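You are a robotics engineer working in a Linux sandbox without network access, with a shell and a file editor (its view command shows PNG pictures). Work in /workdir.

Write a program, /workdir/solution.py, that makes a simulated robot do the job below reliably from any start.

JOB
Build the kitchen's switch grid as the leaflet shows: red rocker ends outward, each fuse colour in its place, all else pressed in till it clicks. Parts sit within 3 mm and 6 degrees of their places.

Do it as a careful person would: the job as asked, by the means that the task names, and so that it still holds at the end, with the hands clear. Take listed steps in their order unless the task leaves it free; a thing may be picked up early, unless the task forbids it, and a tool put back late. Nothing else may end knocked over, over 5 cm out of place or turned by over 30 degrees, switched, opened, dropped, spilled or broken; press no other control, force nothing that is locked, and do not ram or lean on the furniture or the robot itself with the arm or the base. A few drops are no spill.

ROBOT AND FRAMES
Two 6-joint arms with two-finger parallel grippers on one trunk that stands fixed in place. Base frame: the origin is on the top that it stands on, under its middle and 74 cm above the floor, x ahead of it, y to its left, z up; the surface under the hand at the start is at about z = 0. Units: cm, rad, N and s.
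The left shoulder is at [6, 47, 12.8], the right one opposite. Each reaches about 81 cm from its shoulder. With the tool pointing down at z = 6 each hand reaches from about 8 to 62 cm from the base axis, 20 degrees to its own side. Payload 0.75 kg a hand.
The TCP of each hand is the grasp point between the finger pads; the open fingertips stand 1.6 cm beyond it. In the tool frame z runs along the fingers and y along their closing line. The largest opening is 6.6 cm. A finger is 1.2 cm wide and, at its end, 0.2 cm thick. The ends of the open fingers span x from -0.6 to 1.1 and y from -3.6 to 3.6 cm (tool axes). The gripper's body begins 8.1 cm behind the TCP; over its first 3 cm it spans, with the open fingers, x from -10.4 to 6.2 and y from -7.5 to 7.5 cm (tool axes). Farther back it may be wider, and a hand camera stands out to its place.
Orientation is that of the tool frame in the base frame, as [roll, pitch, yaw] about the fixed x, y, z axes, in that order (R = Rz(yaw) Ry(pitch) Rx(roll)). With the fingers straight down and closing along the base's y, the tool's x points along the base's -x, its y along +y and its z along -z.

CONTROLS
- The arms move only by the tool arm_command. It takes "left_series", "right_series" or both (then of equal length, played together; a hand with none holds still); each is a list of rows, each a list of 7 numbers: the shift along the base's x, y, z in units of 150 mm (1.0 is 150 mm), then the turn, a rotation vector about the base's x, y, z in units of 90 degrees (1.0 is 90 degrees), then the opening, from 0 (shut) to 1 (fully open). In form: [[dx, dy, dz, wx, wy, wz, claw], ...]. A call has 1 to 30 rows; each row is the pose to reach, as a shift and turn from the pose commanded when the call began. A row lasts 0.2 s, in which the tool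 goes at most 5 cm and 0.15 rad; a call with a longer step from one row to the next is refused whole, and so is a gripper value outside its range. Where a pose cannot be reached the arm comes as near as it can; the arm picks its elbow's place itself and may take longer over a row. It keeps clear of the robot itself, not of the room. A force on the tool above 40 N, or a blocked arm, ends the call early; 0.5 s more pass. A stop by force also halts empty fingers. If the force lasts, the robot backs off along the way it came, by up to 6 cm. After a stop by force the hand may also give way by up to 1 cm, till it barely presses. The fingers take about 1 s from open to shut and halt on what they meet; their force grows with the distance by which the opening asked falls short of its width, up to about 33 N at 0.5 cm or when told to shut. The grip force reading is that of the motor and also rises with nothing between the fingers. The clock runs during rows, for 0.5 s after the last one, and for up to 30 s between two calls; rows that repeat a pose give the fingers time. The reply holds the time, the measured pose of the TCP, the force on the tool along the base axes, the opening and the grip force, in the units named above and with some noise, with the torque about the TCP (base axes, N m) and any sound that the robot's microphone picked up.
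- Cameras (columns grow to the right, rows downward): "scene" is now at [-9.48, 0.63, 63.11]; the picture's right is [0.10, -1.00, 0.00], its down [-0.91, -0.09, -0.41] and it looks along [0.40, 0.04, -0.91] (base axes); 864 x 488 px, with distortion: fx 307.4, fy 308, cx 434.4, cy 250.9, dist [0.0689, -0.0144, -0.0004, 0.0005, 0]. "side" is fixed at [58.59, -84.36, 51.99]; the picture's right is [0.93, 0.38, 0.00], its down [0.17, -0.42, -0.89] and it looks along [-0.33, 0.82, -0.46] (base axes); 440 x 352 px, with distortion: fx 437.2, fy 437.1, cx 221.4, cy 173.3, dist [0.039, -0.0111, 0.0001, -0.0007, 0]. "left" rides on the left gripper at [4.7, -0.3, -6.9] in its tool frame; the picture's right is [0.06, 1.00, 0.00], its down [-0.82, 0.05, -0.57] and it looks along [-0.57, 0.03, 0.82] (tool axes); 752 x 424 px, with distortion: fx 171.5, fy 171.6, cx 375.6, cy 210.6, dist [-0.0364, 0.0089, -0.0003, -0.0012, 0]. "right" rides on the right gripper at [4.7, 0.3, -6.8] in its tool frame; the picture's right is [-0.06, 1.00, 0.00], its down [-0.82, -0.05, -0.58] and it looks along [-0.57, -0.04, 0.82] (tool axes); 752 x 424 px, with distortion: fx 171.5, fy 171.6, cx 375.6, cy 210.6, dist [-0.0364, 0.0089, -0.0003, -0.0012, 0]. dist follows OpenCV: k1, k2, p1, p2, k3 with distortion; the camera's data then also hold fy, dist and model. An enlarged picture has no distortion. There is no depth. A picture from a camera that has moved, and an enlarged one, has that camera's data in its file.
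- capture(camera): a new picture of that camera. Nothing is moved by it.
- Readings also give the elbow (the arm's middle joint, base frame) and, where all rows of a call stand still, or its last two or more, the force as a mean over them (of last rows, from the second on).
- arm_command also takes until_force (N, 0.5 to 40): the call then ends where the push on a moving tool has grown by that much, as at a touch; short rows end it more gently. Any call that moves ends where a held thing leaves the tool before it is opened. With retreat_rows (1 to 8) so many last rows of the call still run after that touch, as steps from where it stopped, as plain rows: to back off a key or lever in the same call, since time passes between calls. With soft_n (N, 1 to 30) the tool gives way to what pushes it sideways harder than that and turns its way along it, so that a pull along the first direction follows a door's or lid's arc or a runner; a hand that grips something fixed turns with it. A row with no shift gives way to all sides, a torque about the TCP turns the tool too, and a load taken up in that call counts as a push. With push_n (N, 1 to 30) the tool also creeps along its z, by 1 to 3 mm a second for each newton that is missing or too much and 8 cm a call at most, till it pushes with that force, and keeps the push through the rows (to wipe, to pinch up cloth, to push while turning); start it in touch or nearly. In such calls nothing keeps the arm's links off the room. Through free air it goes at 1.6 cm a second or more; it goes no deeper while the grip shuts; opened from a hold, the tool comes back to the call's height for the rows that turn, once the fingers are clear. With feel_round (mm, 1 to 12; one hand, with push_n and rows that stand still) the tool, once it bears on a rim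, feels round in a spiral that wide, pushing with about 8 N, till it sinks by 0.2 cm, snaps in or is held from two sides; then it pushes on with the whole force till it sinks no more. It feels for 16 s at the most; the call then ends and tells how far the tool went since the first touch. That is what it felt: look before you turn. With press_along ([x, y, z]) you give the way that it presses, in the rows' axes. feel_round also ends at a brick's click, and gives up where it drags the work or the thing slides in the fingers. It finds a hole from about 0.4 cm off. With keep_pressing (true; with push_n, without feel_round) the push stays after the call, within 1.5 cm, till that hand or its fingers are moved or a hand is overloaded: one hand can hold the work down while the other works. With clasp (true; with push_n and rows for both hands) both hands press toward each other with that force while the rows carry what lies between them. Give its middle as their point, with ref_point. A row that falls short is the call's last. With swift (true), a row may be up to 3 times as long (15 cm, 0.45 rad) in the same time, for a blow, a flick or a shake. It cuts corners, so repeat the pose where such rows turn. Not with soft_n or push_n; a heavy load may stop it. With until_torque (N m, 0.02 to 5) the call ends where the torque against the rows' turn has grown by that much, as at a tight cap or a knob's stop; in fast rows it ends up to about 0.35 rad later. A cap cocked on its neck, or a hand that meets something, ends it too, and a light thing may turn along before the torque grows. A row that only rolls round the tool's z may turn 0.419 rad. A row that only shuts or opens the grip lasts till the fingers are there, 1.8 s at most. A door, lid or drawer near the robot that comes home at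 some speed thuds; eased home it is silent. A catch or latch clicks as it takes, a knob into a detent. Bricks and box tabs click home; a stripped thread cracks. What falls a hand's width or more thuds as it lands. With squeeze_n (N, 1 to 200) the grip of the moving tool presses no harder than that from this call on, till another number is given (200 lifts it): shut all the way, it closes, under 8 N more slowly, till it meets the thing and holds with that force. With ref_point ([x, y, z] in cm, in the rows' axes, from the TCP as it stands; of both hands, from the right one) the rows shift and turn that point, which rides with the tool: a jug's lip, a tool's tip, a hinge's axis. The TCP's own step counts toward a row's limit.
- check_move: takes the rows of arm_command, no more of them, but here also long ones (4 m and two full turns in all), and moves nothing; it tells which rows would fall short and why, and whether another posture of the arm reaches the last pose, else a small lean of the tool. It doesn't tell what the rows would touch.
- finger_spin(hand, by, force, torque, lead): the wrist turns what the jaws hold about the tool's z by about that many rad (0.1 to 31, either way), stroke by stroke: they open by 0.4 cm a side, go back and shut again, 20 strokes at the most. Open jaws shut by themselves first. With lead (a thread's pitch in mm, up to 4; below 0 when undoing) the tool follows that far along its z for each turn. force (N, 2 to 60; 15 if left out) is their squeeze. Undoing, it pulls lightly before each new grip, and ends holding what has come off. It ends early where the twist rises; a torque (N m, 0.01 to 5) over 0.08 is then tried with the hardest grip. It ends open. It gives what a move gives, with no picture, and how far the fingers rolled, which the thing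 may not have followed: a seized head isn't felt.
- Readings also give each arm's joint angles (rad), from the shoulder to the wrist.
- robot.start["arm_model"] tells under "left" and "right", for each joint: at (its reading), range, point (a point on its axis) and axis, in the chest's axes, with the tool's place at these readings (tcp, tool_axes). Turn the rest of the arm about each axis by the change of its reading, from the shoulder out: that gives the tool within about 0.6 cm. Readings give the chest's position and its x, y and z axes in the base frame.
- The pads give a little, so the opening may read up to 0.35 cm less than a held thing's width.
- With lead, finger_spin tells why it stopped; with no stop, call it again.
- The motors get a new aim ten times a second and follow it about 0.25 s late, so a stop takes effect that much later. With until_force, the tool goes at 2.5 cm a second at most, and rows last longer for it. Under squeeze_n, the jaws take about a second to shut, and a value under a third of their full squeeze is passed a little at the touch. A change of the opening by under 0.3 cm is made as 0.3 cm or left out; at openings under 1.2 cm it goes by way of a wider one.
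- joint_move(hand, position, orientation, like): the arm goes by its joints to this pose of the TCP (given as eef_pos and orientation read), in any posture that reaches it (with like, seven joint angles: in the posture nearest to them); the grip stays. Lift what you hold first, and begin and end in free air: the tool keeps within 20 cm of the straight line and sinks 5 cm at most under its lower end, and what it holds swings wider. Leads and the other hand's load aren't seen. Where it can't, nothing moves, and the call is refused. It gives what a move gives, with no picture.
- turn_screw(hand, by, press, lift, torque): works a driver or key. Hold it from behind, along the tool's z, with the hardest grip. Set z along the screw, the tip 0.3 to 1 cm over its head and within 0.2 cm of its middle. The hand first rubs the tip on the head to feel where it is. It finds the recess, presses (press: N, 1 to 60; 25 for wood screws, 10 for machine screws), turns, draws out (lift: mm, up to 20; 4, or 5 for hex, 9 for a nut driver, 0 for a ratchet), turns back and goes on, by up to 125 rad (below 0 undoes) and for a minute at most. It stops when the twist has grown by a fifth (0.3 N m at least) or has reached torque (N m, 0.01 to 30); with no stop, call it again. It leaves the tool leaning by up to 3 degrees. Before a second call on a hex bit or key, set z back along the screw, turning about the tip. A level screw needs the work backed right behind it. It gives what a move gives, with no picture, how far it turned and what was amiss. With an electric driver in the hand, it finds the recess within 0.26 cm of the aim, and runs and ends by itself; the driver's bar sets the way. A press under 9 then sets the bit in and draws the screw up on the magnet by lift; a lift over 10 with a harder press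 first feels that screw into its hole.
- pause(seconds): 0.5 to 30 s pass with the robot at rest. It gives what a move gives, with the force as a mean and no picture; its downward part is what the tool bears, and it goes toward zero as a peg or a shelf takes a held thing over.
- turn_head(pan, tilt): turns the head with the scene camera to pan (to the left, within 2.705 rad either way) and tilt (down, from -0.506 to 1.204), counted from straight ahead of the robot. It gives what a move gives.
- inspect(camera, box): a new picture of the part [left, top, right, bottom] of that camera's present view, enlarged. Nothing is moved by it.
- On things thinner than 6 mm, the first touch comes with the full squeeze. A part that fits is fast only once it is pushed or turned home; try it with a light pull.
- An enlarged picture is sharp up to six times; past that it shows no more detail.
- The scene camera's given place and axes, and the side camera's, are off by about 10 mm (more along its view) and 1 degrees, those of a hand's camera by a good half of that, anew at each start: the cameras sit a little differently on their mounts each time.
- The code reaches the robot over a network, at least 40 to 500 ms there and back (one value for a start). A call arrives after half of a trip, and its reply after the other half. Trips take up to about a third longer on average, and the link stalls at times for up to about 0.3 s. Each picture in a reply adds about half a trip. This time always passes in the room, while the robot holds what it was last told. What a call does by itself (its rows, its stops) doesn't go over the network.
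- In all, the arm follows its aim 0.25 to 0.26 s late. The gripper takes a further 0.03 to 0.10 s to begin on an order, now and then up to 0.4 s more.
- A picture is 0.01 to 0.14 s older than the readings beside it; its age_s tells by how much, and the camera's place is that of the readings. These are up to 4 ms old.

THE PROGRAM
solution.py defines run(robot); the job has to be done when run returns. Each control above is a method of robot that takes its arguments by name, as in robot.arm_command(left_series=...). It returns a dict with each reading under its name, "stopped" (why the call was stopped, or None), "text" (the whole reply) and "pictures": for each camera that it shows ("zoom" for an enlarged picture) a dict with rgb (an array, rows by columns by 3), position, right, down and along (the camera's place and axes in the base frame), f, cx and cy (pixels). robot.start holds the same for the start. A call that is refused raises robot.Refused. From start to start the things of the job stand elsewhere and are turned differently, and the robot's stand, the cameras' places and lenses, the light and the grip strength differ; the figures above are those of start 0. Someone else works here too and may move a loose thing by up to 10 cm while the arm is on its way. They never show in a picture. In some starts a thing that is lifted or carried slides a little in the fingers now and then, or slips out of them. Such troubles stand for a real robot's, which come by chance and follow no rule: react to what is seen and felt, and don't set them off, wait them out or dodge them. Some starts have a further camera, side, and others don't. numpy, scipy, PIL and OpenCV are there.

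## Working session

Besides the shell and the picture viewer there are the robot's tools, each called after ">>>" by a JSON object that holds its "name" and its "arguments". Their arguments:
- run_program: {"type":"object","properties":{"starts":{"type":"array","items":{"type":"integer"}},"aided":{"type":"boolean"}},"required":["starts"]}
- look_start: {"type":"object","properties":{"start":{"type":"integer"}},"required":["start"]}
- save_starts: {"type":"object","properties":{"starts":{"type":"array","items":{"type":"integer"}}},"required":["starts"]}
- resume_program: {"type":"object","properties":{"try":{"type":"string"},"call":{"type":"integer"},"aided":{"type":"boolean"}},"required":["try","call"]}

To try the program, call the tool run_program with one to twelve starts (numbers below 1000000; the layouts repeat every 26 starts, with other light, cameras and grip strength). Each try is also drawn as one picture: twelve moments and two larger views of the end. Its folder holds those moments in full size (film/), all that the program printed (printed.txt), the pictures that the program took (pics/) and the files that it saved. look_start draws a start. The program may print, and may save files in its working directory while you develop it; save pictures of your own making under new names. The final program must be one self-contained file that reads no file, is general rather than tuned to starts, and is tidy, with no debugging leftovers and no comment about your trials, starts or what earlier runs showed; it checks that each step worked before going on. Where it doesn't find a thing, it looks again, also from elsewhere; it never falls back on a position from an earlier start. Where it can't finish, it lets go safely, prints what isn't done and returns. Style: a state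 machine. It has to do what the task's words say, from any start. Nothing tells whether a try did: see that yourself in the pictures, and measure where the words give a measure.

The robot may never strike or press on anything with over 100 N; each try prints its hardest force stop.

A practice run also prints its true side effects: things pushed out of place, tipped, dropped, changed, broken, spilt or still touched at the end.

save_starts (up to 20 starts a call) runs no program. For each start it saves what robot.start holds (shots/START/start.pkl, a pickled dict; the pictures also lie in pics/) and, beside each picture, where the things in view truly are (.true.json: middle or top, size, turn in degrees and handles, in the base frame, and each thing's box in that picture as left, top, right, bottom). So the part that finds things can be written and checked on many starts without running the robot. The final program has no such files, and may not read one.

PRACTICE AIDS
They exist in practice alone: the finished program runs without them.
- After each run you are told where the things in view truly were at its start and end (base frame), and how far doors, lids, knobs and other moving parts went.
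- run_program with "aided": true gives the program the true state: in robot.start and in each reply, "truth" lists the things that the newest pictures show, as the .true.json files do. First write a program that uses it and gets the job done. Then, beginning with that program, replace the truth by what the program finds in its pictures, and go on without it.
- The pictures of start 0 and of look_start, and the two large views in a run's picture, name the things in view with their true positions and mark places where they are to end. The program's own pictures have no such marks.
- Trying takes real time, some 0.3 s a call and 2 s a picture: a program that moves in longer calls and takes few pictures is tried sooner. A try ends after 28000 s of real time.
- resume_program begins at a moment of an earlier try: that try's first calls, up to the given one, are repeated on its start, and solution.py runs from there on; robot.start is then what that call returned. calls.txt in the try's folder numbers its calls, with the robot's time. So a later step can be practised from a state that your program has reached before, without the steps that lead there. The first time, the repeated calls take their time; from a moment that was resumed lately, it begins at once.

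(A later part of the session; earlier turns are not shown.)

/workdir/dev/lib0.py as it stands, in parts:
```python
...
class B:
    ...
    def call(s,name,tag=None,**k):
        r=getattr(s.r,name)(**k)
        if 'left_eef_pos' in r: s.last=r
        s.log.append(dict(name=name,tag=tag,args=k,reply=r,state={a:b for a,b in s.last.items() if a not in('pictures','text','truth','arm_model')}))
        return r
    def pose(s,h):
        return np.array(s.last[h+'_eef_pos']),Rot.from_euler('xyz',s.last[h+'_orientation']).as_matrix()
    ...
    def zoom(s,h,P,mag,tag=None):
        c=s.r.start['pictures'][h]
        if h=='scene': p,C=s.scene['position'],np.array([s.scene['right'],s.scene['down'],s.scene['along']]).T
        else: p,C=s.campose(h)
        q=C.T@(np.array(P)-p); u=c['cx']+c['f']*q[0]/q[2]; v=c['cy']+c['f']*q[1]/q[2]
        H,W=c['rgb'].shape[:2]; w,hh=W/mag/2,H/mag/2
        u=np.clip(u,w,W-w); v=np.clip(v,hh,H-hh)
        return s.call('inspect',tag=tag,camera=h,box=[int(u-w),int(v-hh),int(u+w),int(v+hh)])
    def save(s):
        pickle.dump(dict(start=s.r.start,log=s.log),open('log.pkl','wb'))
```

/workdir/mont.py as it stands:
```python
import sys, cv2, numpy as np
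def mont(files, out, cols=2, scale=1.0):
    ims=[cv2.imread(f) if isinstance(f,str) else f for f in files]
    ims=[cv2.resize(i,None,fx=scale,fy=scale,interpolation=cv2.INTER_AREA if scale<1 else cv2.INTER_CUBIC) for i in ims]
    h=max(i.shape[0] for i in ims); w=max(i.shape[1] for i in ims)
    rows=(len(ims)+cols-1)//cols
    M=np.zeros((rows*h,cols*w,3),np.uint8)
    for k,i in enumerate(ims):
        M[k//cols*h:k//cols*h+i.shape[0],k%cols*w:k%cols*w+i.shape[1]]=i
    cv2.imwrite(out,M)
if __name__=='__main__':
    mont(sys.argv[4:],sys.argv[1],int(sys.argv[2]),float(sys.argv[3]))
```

View /workdir/v/a.png

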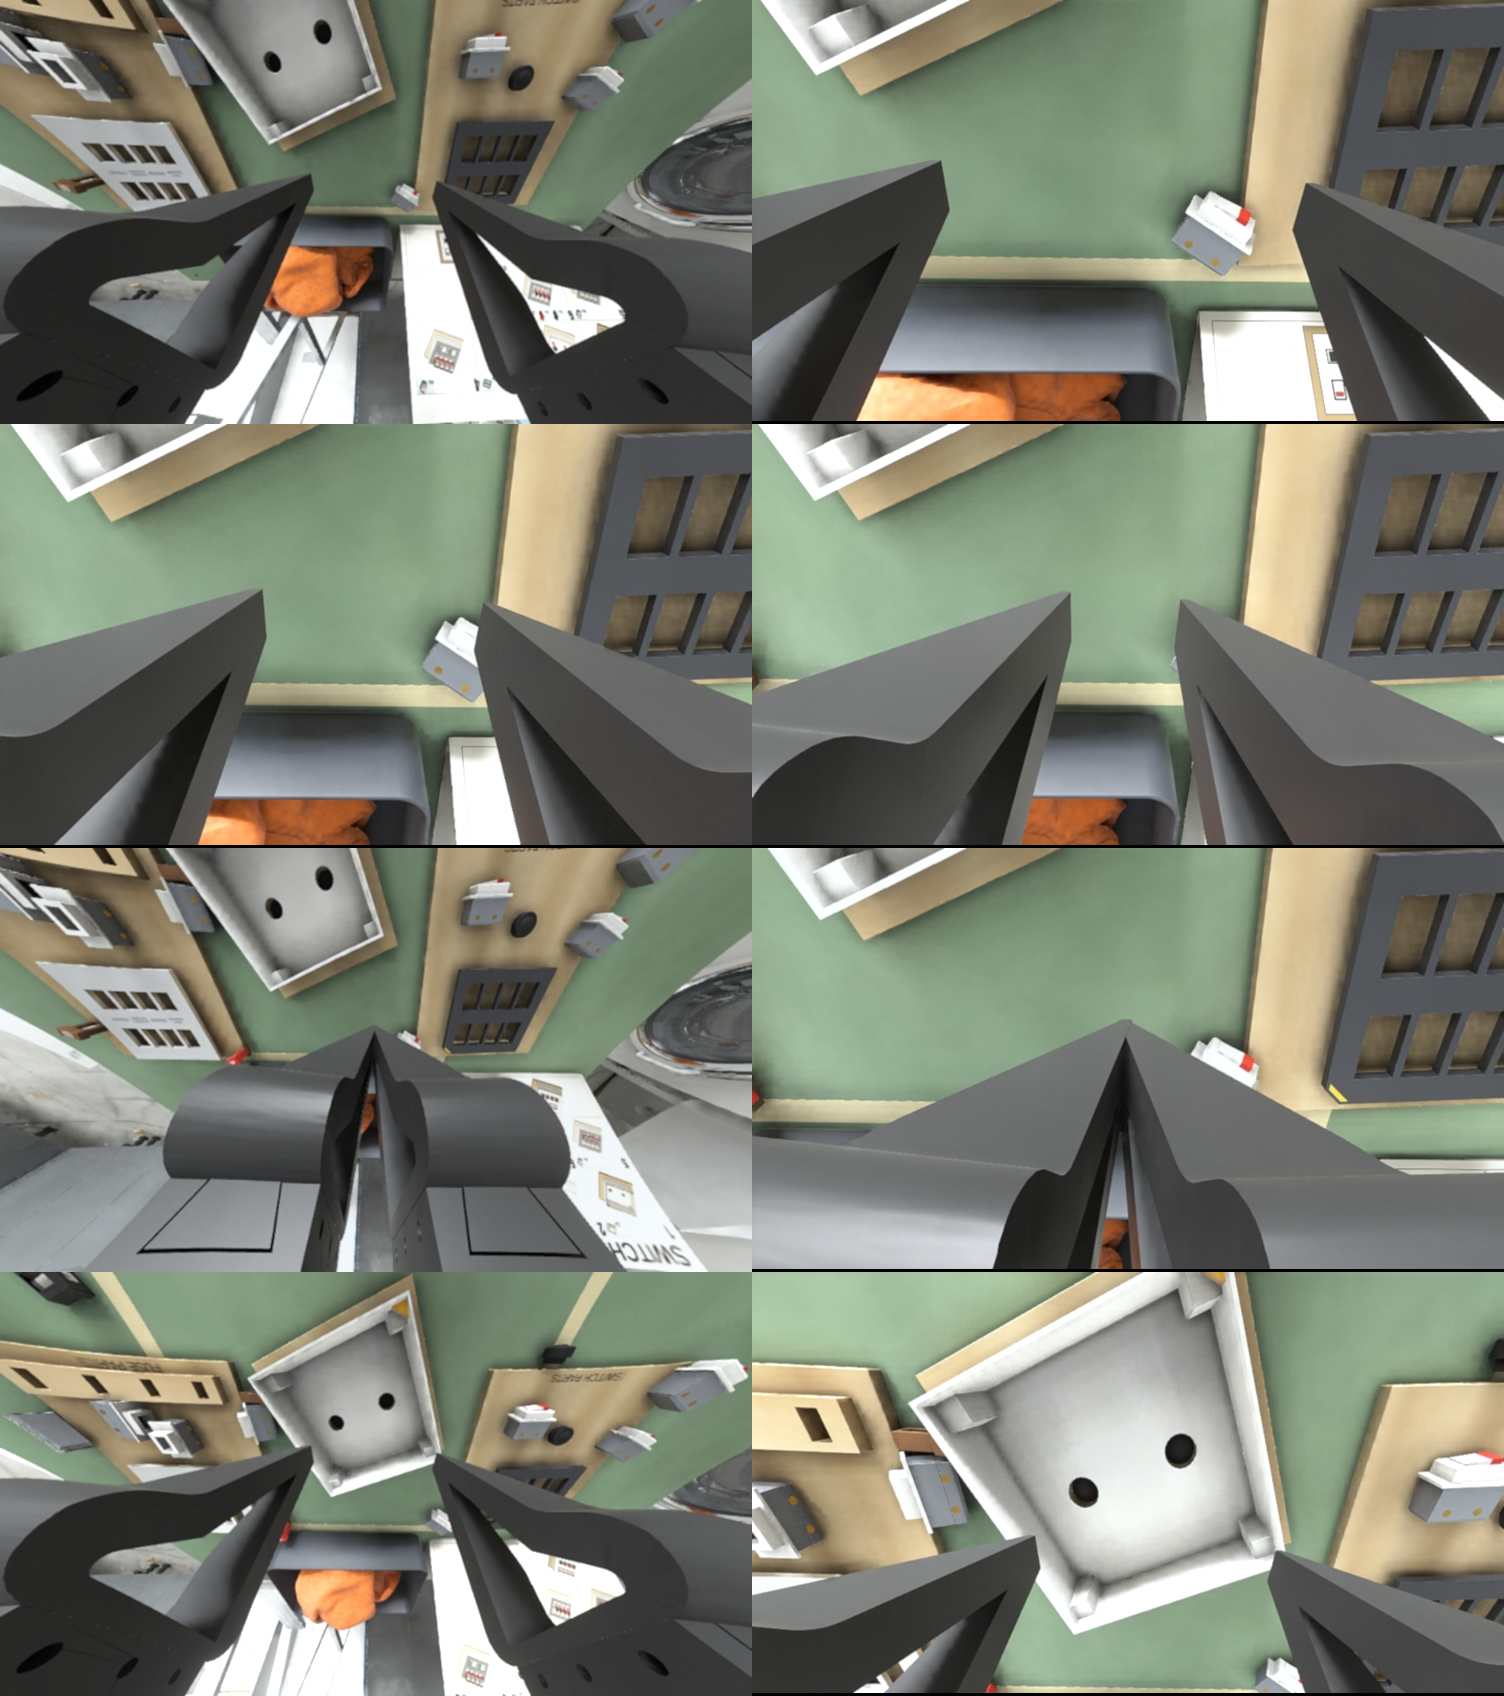

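View /workdir/v/c.png

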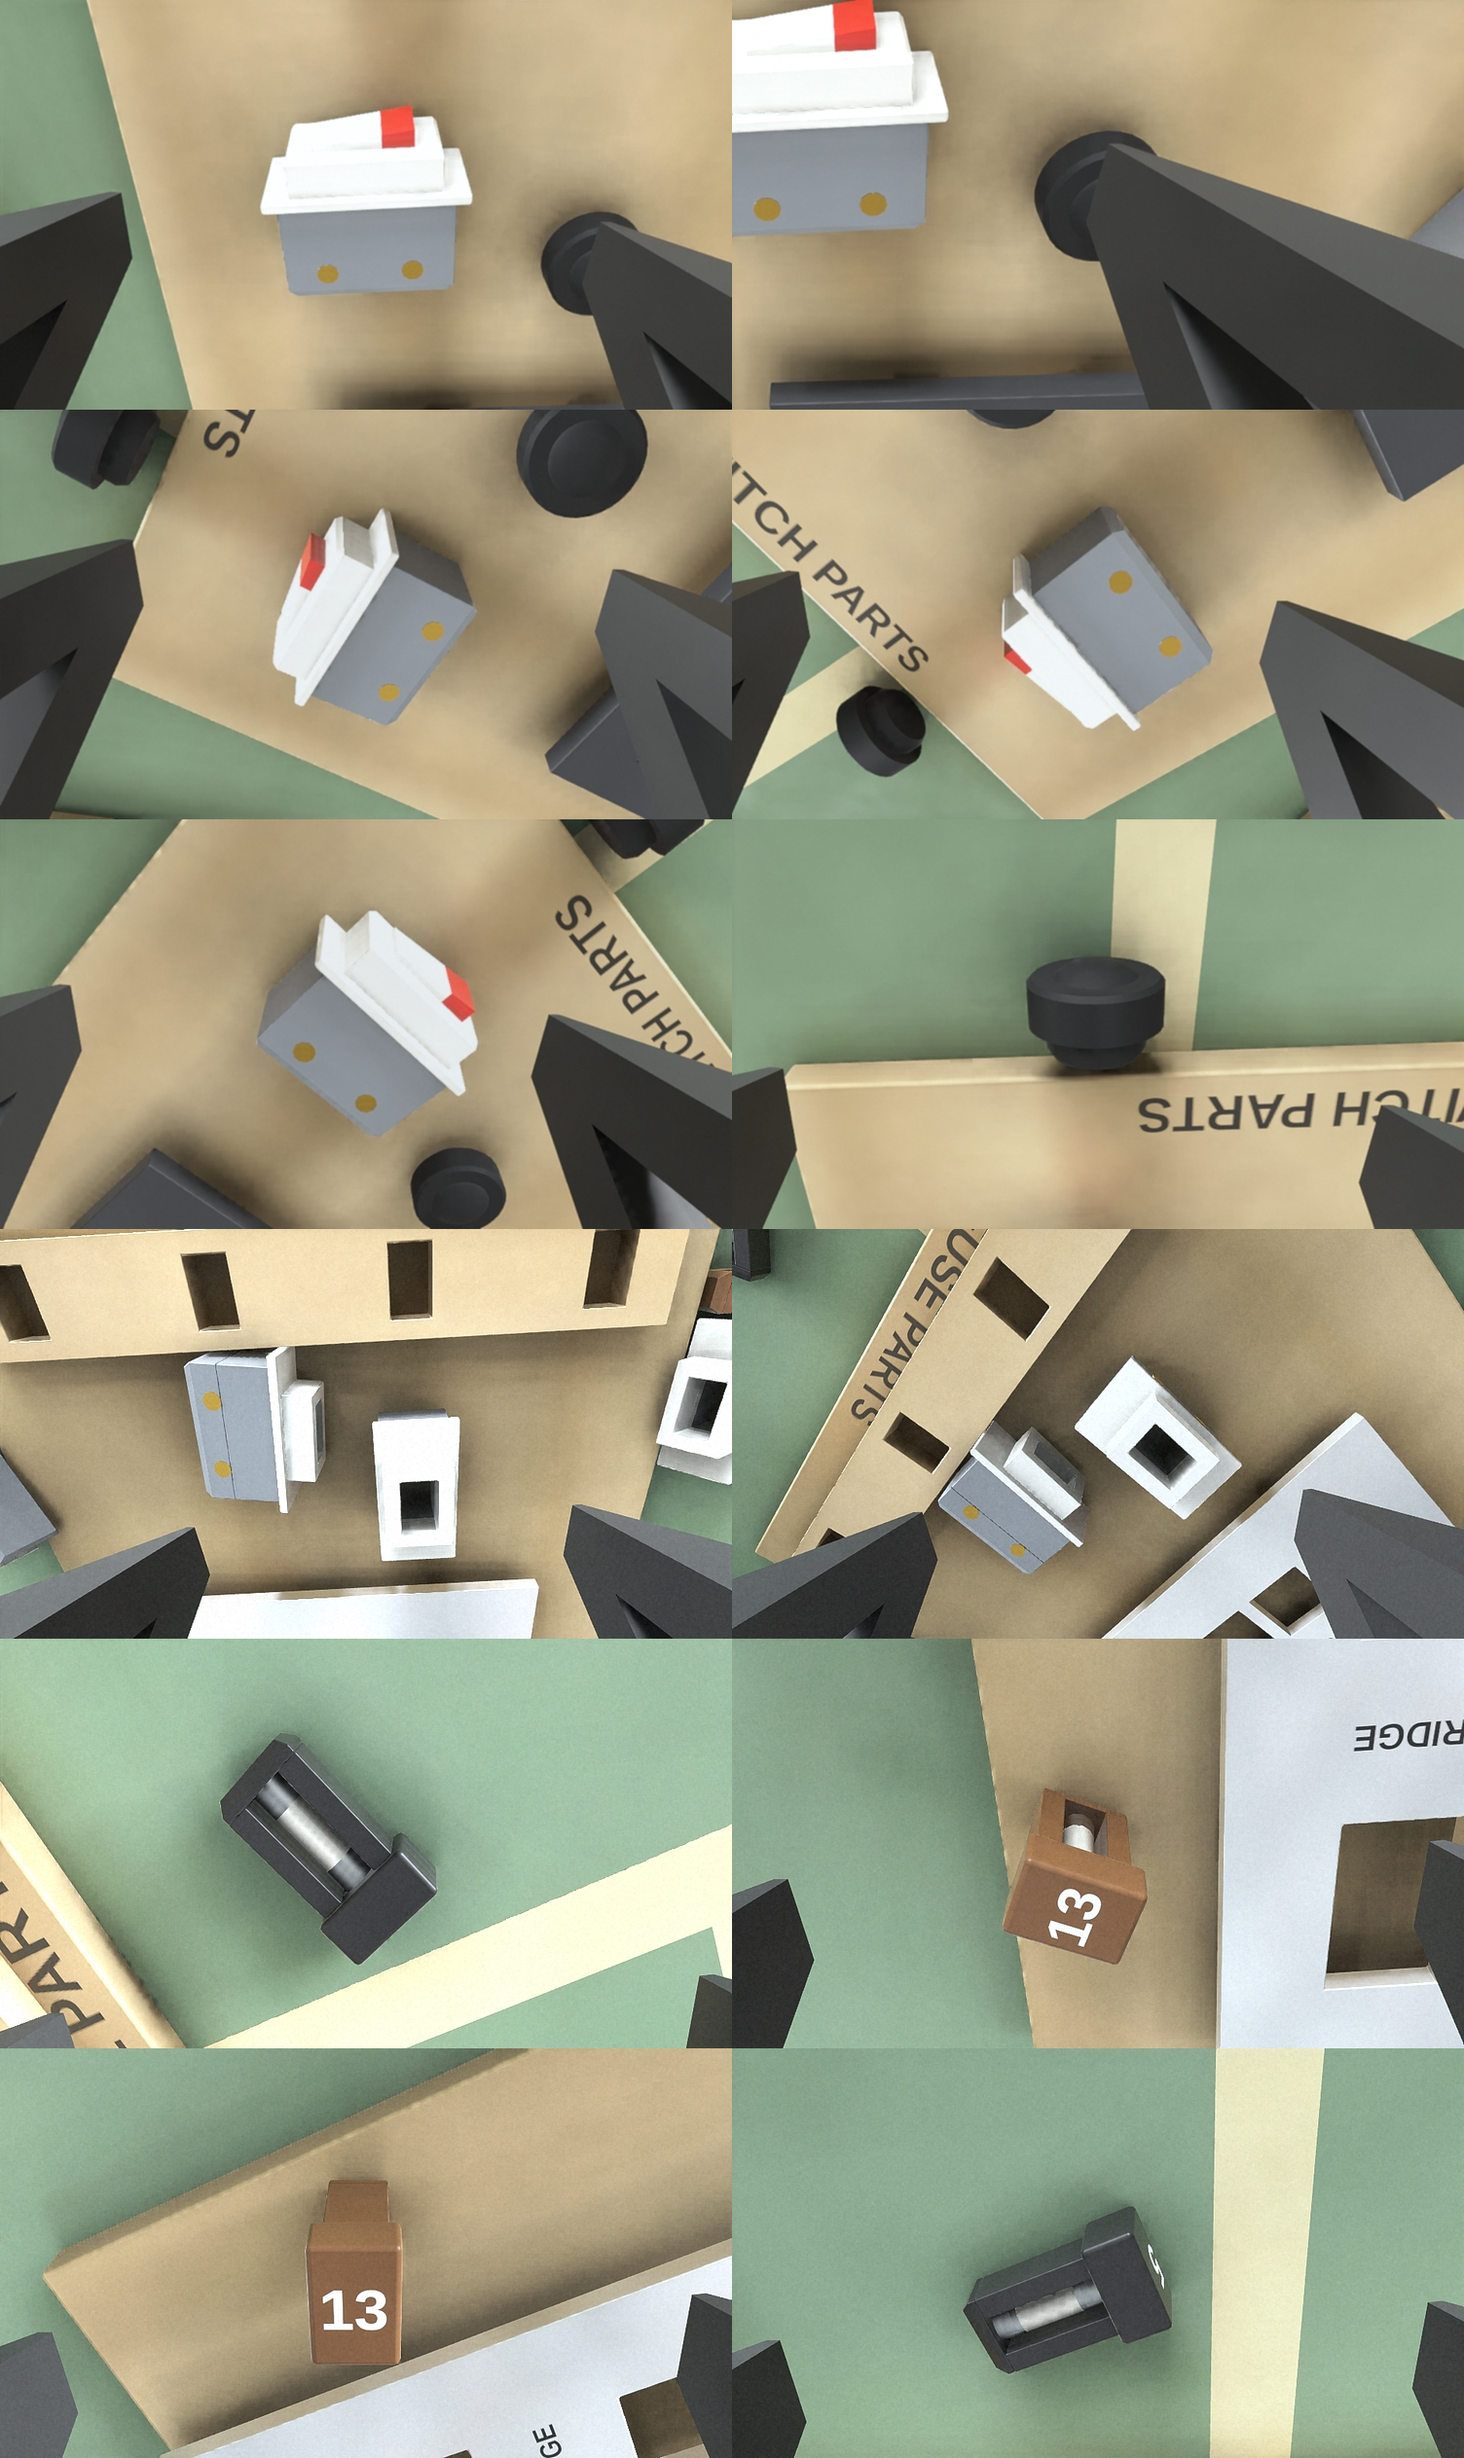

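```bash
cd /workdir; cat > solution.py <<'E'
import sys; sys.path.insert(0,'/workdir/dev')
from lib0 import *
def run(robot):
    b=B(robot); t0=time.time(); print('t0',t0)
    def T(s):
        print(s,round(time.time()-t0,1),b.last['time_s'])
    try:
        dl=np.array([24,45,26])-b.pose('left')[0]; dr=np.array([24,-45,26])-b.pose('right')[0]
        n=int(np.ceil(max(np.linalg.norm(dl),np.linalg.norm(dr))/4.8))
        b.call('arm_command',left_series=[[*map(float,dl*(i+1)/n/15),0,0,0,1] for i in range(n)],right_series=[[*map(float,dr*(i+1)/n/15),0,0,0,1] for i in range(n)])
        T('park')
        b.call('turn_head',pan=0,tilt=1.0); T('head')
        b.scene=b.call('capture',camera='scene',tag='all')['pictures']['scene']; T('cap')
        f=b.scene['f']
        for P,F in (([28,1,2],800),([28,26,2],1150),([28,-24,2],1150),([30,1,4],1700),([57,20,6],1900)):
            b.zoom('scene',P,F/f,tag='survey'); T('zoom')
    finally: b.save()
E
```

```text
(no output)
```

>>> {"name": "run_program", "arguments": {"starts": [1,2,3,4,5,6]}}

```text
start 1: the program ran to its end; ended at 4 s after 8 calls; force stops 0; side effects: none; picture: runs/006_start1/film.png
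truly, at the start (base frame, cm): switch housing middle [27.8, 8.1, 3.4], turned -1.0 degrees; fuse carrier middle [31.5, -33.0, 0.6], turned 123.0 degrees; fuse carrier middle [41.9, -6.6, 3.0], turned 115.0 degrees; fuse carrier middle [16.1, -25.8, 0.6], turned -94.0 degrees; fuse carrier middle [21.1, -5.0, 1.8], turned -179.0 degrees; cable grommet middle [38.9, 44.7, 2.0], turned -72.0 degrees; cable grommet middle [42.7, 19.0, 0.8], turned 140.0 degrees; grid frame middle [40.1, 34.5, 2.5], turned -90.0 degrees; switch module middle [24.1, 45.7, 2.4], turned -16.0 degrees; fuse holder middle [29.4, -9.4, 3.0], turned -90.0 degrees; switch module middle [35.2, 20.7, 1.2], turned -85.0 degrees; fuse holder middle [29.4, -14.8, 3.0], turned -90.0 degrees; switch module middle [26.4, 33.7, 2.4], turned 16.0 degrees; fuse holder middle [29.4, -20.2, 3.0], turned -90.0 degrees; switch module middle [19.3, 23.3, 2.0], turned 180.0 degrees; fuse holder middle [29.4, -25.6, 3.0], turned -90.0 degrees
truly, at the end (base frame, cm): switch housing middle [27.8, 8.1, 3.4], turned -1.0 degrees; fuse carrier middle [31.5, -33.0, 0.6], turned 123.0 degrees; fuse carrier middle [41.9, -6.6, 3.0], turned 115.0 degrees; fuse carrier middle [16.1, -25.8, 0.6], turned -94.0 degrees; fuse carrier middle [21.1, -5.0, 1.8], turned -179.0 degrees; cable grommet middle [38.9, 44.7, 2.0], turned -72.0 degrees; cable grommet middle [42.7, 19.0, 0.8], turned 140.0 degrees; grid frame middle [40.1, 34.5, 2.5], turned -90.0 degrees; switch module middle [24.1, 45.7, 2.4], turned -16.0 degrees; fuse holder middle [29.4, -9.4, 3.0], turned -90.0 degrees; switch module middle [35.2, 20.7, 1.2], turned -85.0 degrees; fuse holder middle [29.4, -14.8, 3.0], turned -90.0 degrees; switch module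 middle [26.4, 33.7, 2.4], turned 16.0 degrees; fuse holder middle [29.4, -20.2, 3.0], turned -90.0 degrees; switch module middle [19.3, 23.3, 2.0], turned 180.0 degrees; fuse holder middle [29.4, -25.6, 3.0], turned -90.0 degrees
t0 1798448224.9765322
park 5.0 2.0
head 7.7 3.1
cap 9.4 3.1
zoom 11.2 3.1
zoom 12.6 3.1
zoom 13.9 3.1
zoom 15.0 3.1
zoom 16.5 3.1

start 2: the program ran to its end; ended at 8 s after 8 calls; force stops 0; side effects: none; picture: runs/006_start2/film.png
truly, at the start (base frame, cm): switch housing middle [26.0, -1.0, 3.4], turned 63.0 degrees; fuse carrier middle [23.3, -16.1, 3.0], turned 37.0 degrees; fuse carrier middle [15.6, -26.4, 0.6], turned 26.0 degrees; fuse carrier middle [21.1, -37.8, 3.0], turned -53.0 degrees; fuse carrier middle [26.1, -33.7, 3.0], turned -160.0 degrees; cable grommet middle [37.7, 35.5, 2.0], turned -151.0 degrees; cable grommet middle [28.8, 27.3, 2.0], turned 106.0 degrees; grid frame middle [40.5, 24.5, 2.5], turned -90.0 degrees; switch module middle [21.6, 15.2, 2.4], turned 58.0 degrees; fuse holder middle [35.3, -40.2, 2.0], turned -99.0 degrees; switch module middle [41.6, 11.3, 1.6], turned -94.0 degrees; fuse holder middle [29.4, -24.8, 3.0], turned -90.0 degrees; switch module middle [19.9, 34.7, 2.0], turned 173.0 degrees; fuse holder middle [34.4, -16.5, 2.4], turned 90.0 degrees; switch module middle [28.0, 37.5, 2.0], turned 100.0 degrees; fuse holder middle [28.7, -42.0, 1.8], turned -107.0 degrees
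truly, at the end (base frame, cm): switch housing middle [26.0, -1.0, 3.4], turned 63.0 degrees; fuse carrier middle [23.3, -16.1, 3.0], turned 37.0 degrees; fuse carrier middle [15.6, -26.4, 0.6], turned 26.0 degrees; fuse carrier middle [21.1, -37.8, 3.0], turned -53.0 degrees; fuse carrier middle [26.1, -33.7, 3.0], turned -160.0 degrees; cable grommet middle [37.7, 35.5, 2.0], turned -151.0 degrees; cable grommet middle [28.8, 27.3, 2.0], turned 106.0 degrees; grid frame middle [40.5, 24.5, 2.5], turned -90.0 degrees; switch module middle [21.6, 15.2, 2.4], turned 58.0 degrees; fuse holder middle [35.3, -40.2, 2.0], turned -99.0 degrees; switch module middle [41.6, 11.3, 1.6], turned -94.0 degrees; fuse holder middle [29.4, -24.8, 3.0], turned -90.0 degrees; switch module middle [19.9, 34.7, 2.0], turned 173.0 degrees; fuse holder middle [34.4, -16.5, 2.4], turned 90.0 degrees; switch module middle [28.0, 37.5, 2.0], turned 100.0 degrees; fuse holder middle [28.7, -42.0, 1.8], turned -107.0 degrees
t0 1798448222.3743615
park 6.7 2.6
head 10.4 4.2
cap 13.1 4.2
zoom 16.4 4.2
zoom 19.3 4.2
zoom 22.0 4.2
zoom 25.2 4.2
zoom 28.0 4.2

start 3: the program ran to its end; ended at 4 s after 8 calls; force stops 0; side effects: none; picture: runs/006_start3/film.png
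truly, at the start (base frame, cm): switch housing middle [32.9, -1.5, 3.4], turned 179.0 degrees; fuse carrier middle [24.0, -16.6, 3.0], turned 69.0 degrees; fuse carrier middle [15.0, -25.8, 1.8], turned -50.0 degrees; fuse carrier middle [25.5, -22.1, 3.0], turned -150.0 degrees; fuse carrier middle [38.2, -13.8, 0.6], turned -126.0 degrees; cable grommet middle [37.4, 35.6, 2.0], turned -155.0 degrees; cable grommet middle [30.9, 36.2, 2.0], turned -153.0 degrees; grid frame middle [36.3, 25.0, 2.5], turned -90.0 degrees; switch module middle [17.3, 35.6, 2.4], turned 90.0 degrees; fuse holder middle [15.5, -15.1, 1.8], turned 117.0 degrees; switch module middle [30.5, 10.7, 2.0], turned -86.0 degrees; fuse holder middle [31.6, -16.1, 2.4], turned 176.0 degrees; switch module middle [19.7, 29.4, 2.4], turned 114.0 degrees; fuse holder middle [24.4, -30.2, 3.0], turned -90.0 degrees; switch module middle [22.7, 14.8, 2.4], turned -73.0 degrees; fuse holder middle [28.5, -40.8, 1.9], turned -102.0 degrees
truly, at the end (base frame, cm): switch housing middle [32.9, -1.5, 3.4], turned 179.0 degrees; fuse carrier middle [24.0, -16.6, 3.0], turned 69.0 degrees; fuse carrier middle [15.0, -25.8, 1.8], turned -50.0 degrees; fuse carrier middle [25.5, -22.1, 3.0], turned -150.0 degrees; fuse carrier middle [38.2, -13.8, 0.6], turned -126.0 degrees; cable grommet middle [37.4, 35.6, 2.0], turned -155.0 degrees; cable grommet middle [30.9, 36.2, 2.0], turned -153.0 degrees; grid frame middle [36.3, 25.0, 2.5], turned -90.0 degrees; switch module middle [17.3, 35.6, 2.4], turned 90.0 degrees; fuse holder middle [15.5, -15.1, 1.8], turned 117.0 degrees; switch module middle [30.5, 10.7, 2.0], turned -86.0 degrees; fuse holder middle [31.6, -16.1, 2.4], turned 176.0 degrees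; switch module middle [19.7, 29.4, 2.4], turned 114.0 degrees; fuse holder middle [24.4, -30.2, 3.0], turned -90.0 degrees; switch module middle [22.7, 14.8, 2.4], turned -73.0 degrees; fuse holder middle [28.5, -40.8, 1.9], turned -102.0 degrees
t0 1798448251.8133092
park 5.2 2.0
head 8.0 3.2
cap 9.9 3.2
zoom 12.0 3.2
zoom 13.5 3.2
zoom 15.1 3.2
zoom 16.6 3.2
zoom 18.1 3.2

start 4: the program ran to its end; ended at 8 s after 8 calls; force stops 0; side effects: none; picture: runs/006_start4/film.png
truly, at the start (base frame, cm): switch housing middle [31.3, 3.3, 3.4], turned -87.0 degrees; fuse carrier middle [16.4, -11.3, 3.0], turned -141.0 degrees; fuse carrier middle [24.6, -39.3, 0.6], turned 132.0 degrees; fuse carrier middle [12.0, -28.4, 0.6], turned 56.0 degrees; fuse carrier middle [33.3, -32.4, 3.0], turned -151.0 degrees; cable grommet middle [15.0, 21.0, 1.3], turned 94.0 degrees; cable grommet middle [20.5, 32.9, 2.0], turned -22.0 degrees; grid frame middle [35.7, 30.5, 2.5], turned -93.0 degrees; switch module middle [19.4, 39.2, 2.4], turned 159.0 degrees; fuse holder middle [33.0, -9.6, 1.9], turned 80.0 degrees; switch module middle [33.3, 41.8, 2.4], turned -149.0 degrees; fuse holder middle [15.6, -35.6, 1.8], turned -151.0 degrees; switch module middle [29.8, 17.7, 1.9], turned -82.0 degrees; fuse holder middle [23.4, -27.2, 2.4], turned 35.0 degrees; switch module middle [27.1, 41.9, 2.4], turned -167.0 degrees; fuse holder middle [23.1, -12.4, 2.4], turned 172.0 degrees
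truly, at the end (base frame, cm): switch housing middle [31.3, 3.3, 3.4], turned -87.0 degrees; fuse carrier middle [16.4, -11.3, 3.0], turned -141.0 degrees; fuse carrier middle [24.6, -39.3, 0.6], turned 132.0 degrees; fuse carrier middle [12.0, -28.4, 0.6], turned 56.0 degrees; fuse carrier middle [33.3, -32.4, 3.0], turned -151.0 degrees; cable grommet middle [15.0, 21.0, 1.3], turned 94.0 degrees; cable grommet middle [20.5, 32.9, 2.0], turned -22.0 degrees; grid frame middle [35.7, 30.5, 2.5], turned -93.0 degrees; switch module middle [19.4, 39.2, 2.4], turned 159.0 degrees; fuse holder middle [33.0, -9.6, 1.9], turned 80.0 degrees; switch module middle [33.3, 41.8, 2.4], turned -149.0 degrees; fuse holder middle [15.6, -35.6, 1.8], turned -151.0 degrees; switch module middle [29.8, 17.7, 1.9], turned -82.0 degrees; fuse holder middle [23.4, -27.2, 2.4], turned 35.0 degrees; switch module middle [27.1, 41.9, 2.4], turned -167.0 degrees; fuse holder middle [23.1, -12.4, 2.4], turned 172.0 degrees
t0 1798448251.6896796
park 5.8 2.4
head 9.3 4.0
cap 12.0 4.0
zoom 15.0 4.0
zoom 18.0 4.0
zoom 20.6 4.0
zoom 23.4 4.0
zoom 26.0 4.0

start 5: the program ran to its end; ended at 8 s after 8 calls; force stops 0; side effects: none; picture: runs/006_start5/film.png
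truly, at the start (base frame, cm): switch housing middle [28.8, 4.1, 3.4], turned -92.0 degrees; fuse carrier middle [23.1, -25.5, 3.0], turned -169.0 degrees; fuse carrier middle [14.9, -18.3, 1.8], turned 27.0 degrees; fuse carrier middle [29.5, -33.4, 3.0], turned 2.0 degrees; fuse carrier middle [11.2, -21.9, 0.6], turned -6.0 degrees; cable grommet middle [17.5, 19.1, 2.0], turned 44.0 degrees; cable grommet middle [16.8, 24.2, 2.0], turned 52.0 degrees; grid frame middle [34.6, 28.8, 2.5], turned -89.0 degrees; switch module middle [20.3, 30.4, 2.4], turned 94.0 degrees; fuse holder middle [24.4, -14.4, 3.0], turned -90.0 degrees; switch module middle [33.7, 41.6, 2.0], turned 82.0 degrees; fuse holder middle [14.1, -29.0, 1.7], turned -177.0 degrees; switch module middle [34.8, 18.1, 2.4], turned 63.0 degrees; fuse holder middle [33.6, -9.2, 1.8], turned 106.0 degrees; switch module middle [23.5, 20.4, 3.2], turned -89.0 degrees; fuse holder middle [22.8, -31.2, 2.4], turned 156.0 degrees
truly, at the end (base frame, cm): switch housing middle [28.8, 4.1, 3.4], turned -92.0 degrees; fuse carrier middle [23.1, -25.5, 3.0], turned -169.0 degrees; fuse carrier middle [14.9, -18.3, 1.8], turned 27.0 degrees; fuse carrier middle [29.5, -33.4, 3.0], turned 2.0 degrees; fuse carrier middle [11.2, -21.9, 0.6], turned -6.0 degrees; cable grommet middle [17.5, 19.1, 2.0], turned 44.0 degrees; cable grommet middle [16.8, 24.2, 2.0], turned 52.0 degrees; grid frame middle [34.6, 28.8, 2.5], turned -89.0 degrees; switch module middle [20.3, 30.4, 2.4], turned 94.0 degrees; fuse holder middle [24.4, -14.4, 3.0], turned -90.0 degrees; switch module middle [33.7, 41.6, 2.0], turned 82.0 degrees; fuse holder middle [14.1, -29.0, 1.7], turned -177.0 degrees; switch module middle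 [34.8, 18.1, 2.4], turned 63.0 degrees; fuse holder middle [33.6, -9.2, 1.8], turned 106.0 degrees; switch module middle [23.5, 20.4, 3.2], turned -89.0 degrees; fuse holder middle [22.8, -31.2, 2.4], turned 156.0 degrees
t0 1798448225.1388092
park 6.4 2.4
head 10.3 4.0
cap 13.2 4.0
zoom 16.2 4.0
zoom 19.1 4.0
zoom 22.4 4.0
zoom 25.3 4.0
zoom 27.9 4.0

start 6: the program ran to its end; ended at 4 s after 8 calls; force stops 0; side effects: none; picture: runs/006_start6/film.png
truly, at the start (base frame, cm): switch housing middle [35.5, -1.8, 3.4], turned 108.0 degrees; fuse carrier middle [23.2, -40.0, 1.8], turned -46.0 degrees; fuse carrier middle [35.0, -16.3, 3.0], turned -73.0 degrees; fuse carrier middle [41.4, -38.5, 3.0], turned -143.0 degrees; fuse carrier middle [41.4, -16.6, 3.0], turned 33.0 degrees; cable grommet middle [32.3, 35.0, 2.0], turned -94.0 degrees; cable grommet middle [40.8, 35.4, 2.0], turned 178.0 degrees; grid frame middle [40.5, 24.5, 2.5], turned -90.0 degrees; switch module middle [29.7, 28.3, 2.4], turned -41.0 degrees; fuse holder middle [29.4, -19.4, 3.0], turned -90.0 degrees; switch module middle [20.5, 37.0, 1.9], turned 86.0 degrees; fuse holder middle [29.4, -24.8, 3.0], turned -90.0 degrees; switch module middle [22.7, 14.9, 2.4], turned 123.0 degrees; fuse holder middle [29.4, -30.2, 3.0], turned -90.0 degrees; switch module middle [35.7, 11.6, 1.8], turned -90.0 degrees; fuse holder middle [19.1, -24.1, 1.8], turned -148.0 degrees
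truly, at the end (base frame, cm): switch housing middle [35.5, -1.8, 3.4], turned 108.0 degrees; fuse carrier middle [23.2, -40.0, 1.8], turned -46.0 degrees; fuse carrier middle [35.0, -16.3, 3.0], turned -73.0 degrees; fuse carrier middle [41.4, -38.5, 3.0], turned -143.0 degrees; fuse carrier middle [41.4, -16.6, 3.0], turned 33.0 degrees; cable grommet middle [32.3, 35.0, 2.0], turned -94.0 degrees; cable grommet middle [40.8, 35.4, 2.0], turned 178.0 degrees; grid frame middle [40.5, 24.5, 2.5], turned -90.0 degrees; switch module middle [29.7, 28.3, 2.4], turned -41.0 degrees; fuse holder middle [29.4, -19.4, 3.0], turned -90.0 degrees; switch module middle [20.5, 37.0, 1.9], turned 86.0 degrees; fuse holder middle [29.4, -24.8, 3.0], turned -90.0 degrees; switch module middle [22.7, 14.9, 2.4], turned 123.0 degrees; fuse holder middle [29.4, -30.2, 3.0], turned -90.0 degrees; switch module middle [35.7, 11.6, 1.8], turned -90.0 degrees; fuse holder middle [19.1, -24.1, 1.8], turned -148.0 degrees
t0 1798448221.6339984
park 5.8 2.2
head 8.6 3.4
cap 10.2 3.4
zoom 11.8 3.4
zoom 13.4 3.4
zoom 14.8 3.4
zoom 16.2 3.4
zoom 17.5 3.4
```

```bash
cd /workdir; for d in runs/0*; do [ -f $d/printed.txt ] && grep -H t0 $d/printed.txt; done
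```

```text
runs/003_start0/printed.txt:['shots', 'solution.py', 'v', 'mont.py', 'pics', 'start0', 'runs']
runs/006_start1/printed.txt:t0 1798448224.9765322
runs/006_start2/printed.txt:t0 1798448222.3743615
runs/006_start3/printed.txt:t0 1798448251.8133092
runs/006_start4/printed.txt:t0 1798448251.6896796
runs/006_start5/printed.txt:t0 1798448225.1388092
runs/006_start6/printed.txt:t0 1798448221.6339984
```

```bash
cd /workdir
P=runs/005_start0/pics; python3 mont.py v/b.png 2 1 $P/0{31,41,54,57,96,93}_zoom.png $P/10{3,7}_zoom.png
```

```text
(no output)
```

View /workdir/v/b.png

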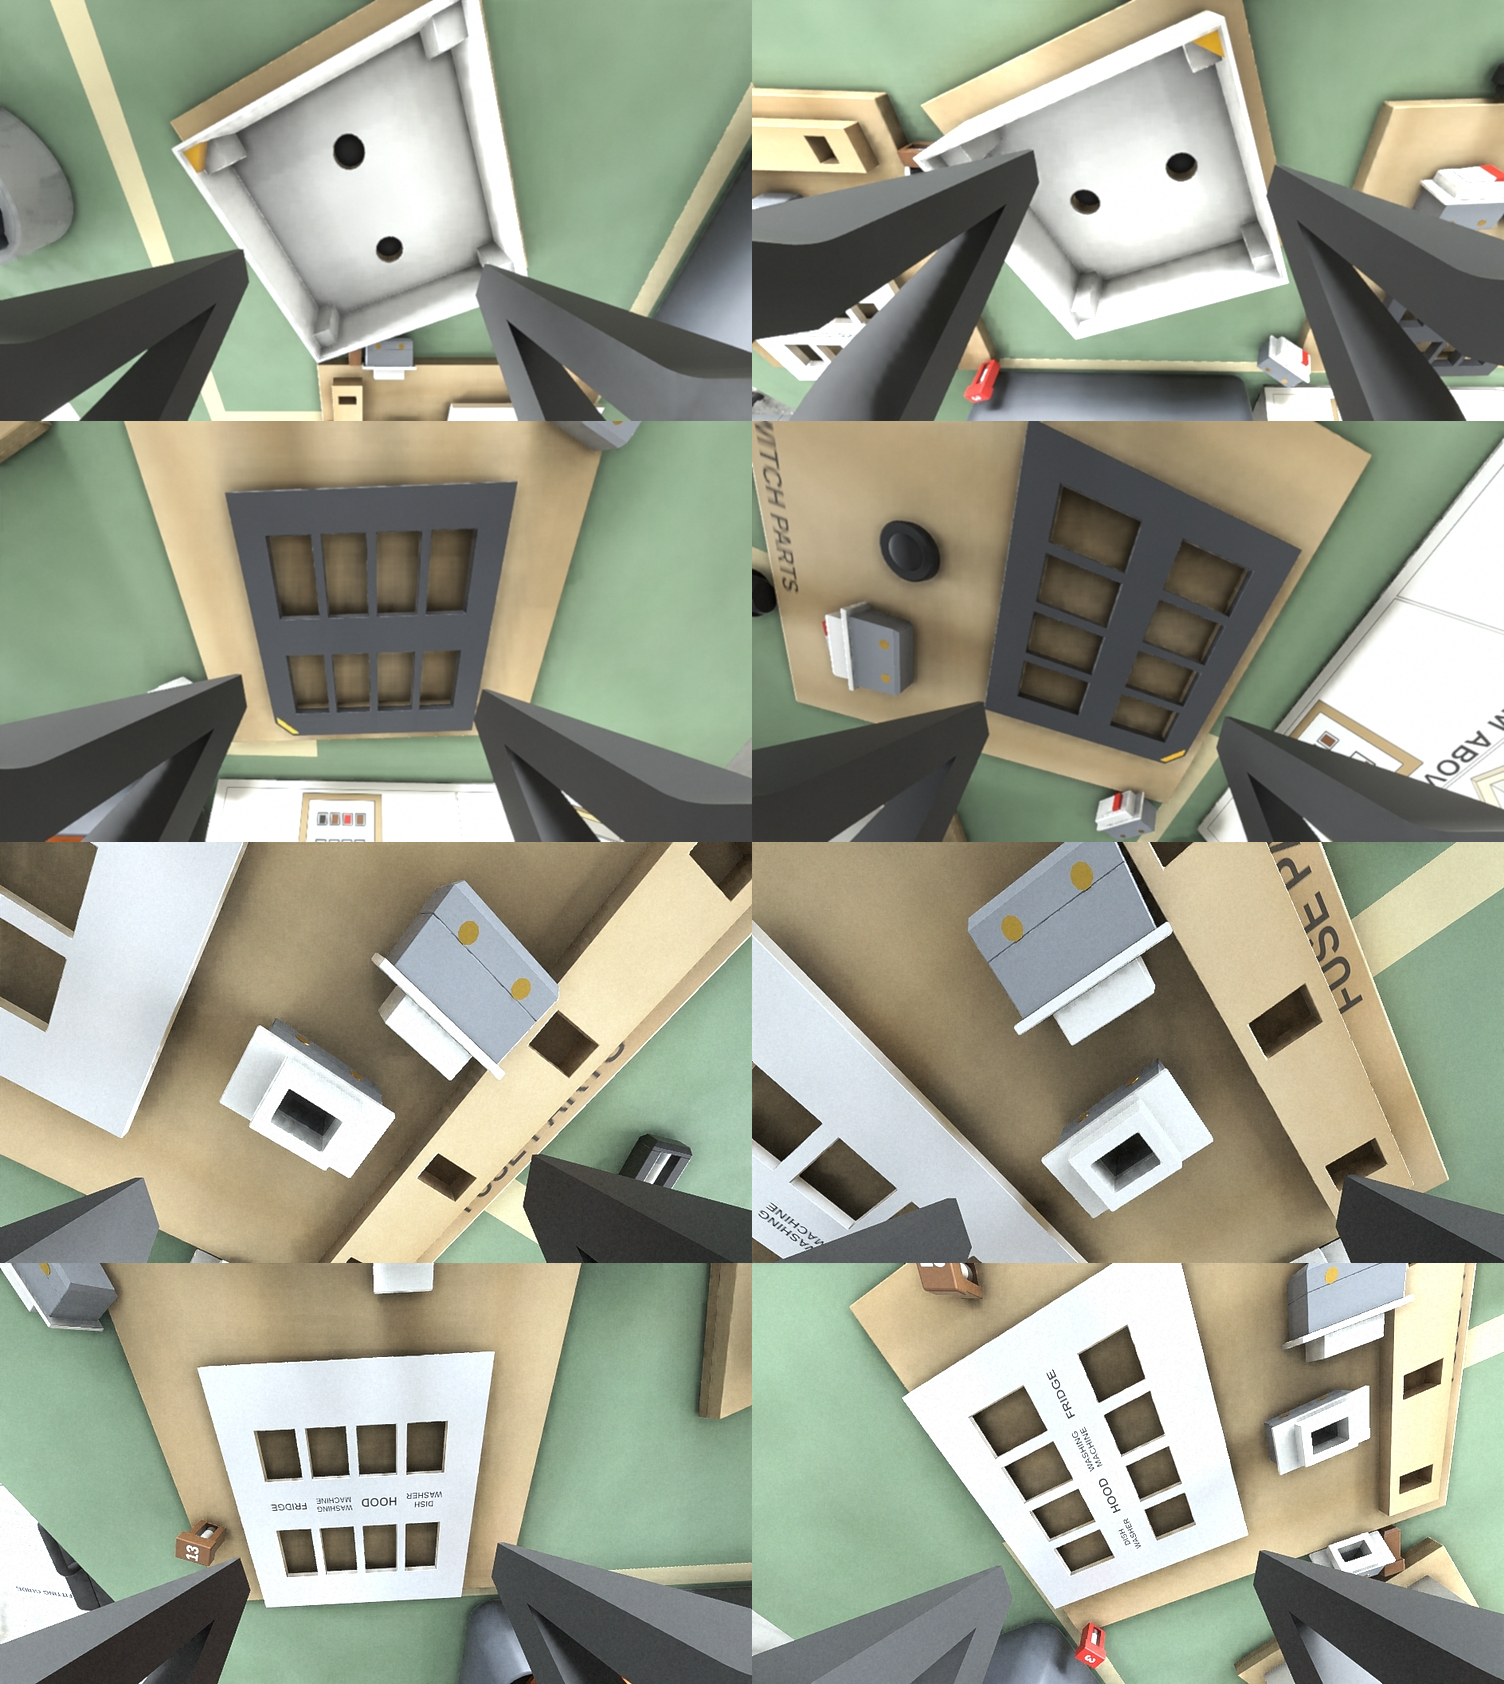

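```bash
cd /workdir; python3 mont.py v/a.png 3 0.6 runs/006_start*/pics/008_zoom.png; python3 mont.py v/b.png 3 0.7 runs/006_start{2,5}/pics/00{4,5,6}_zoom.png
```

```text
(no output)
```

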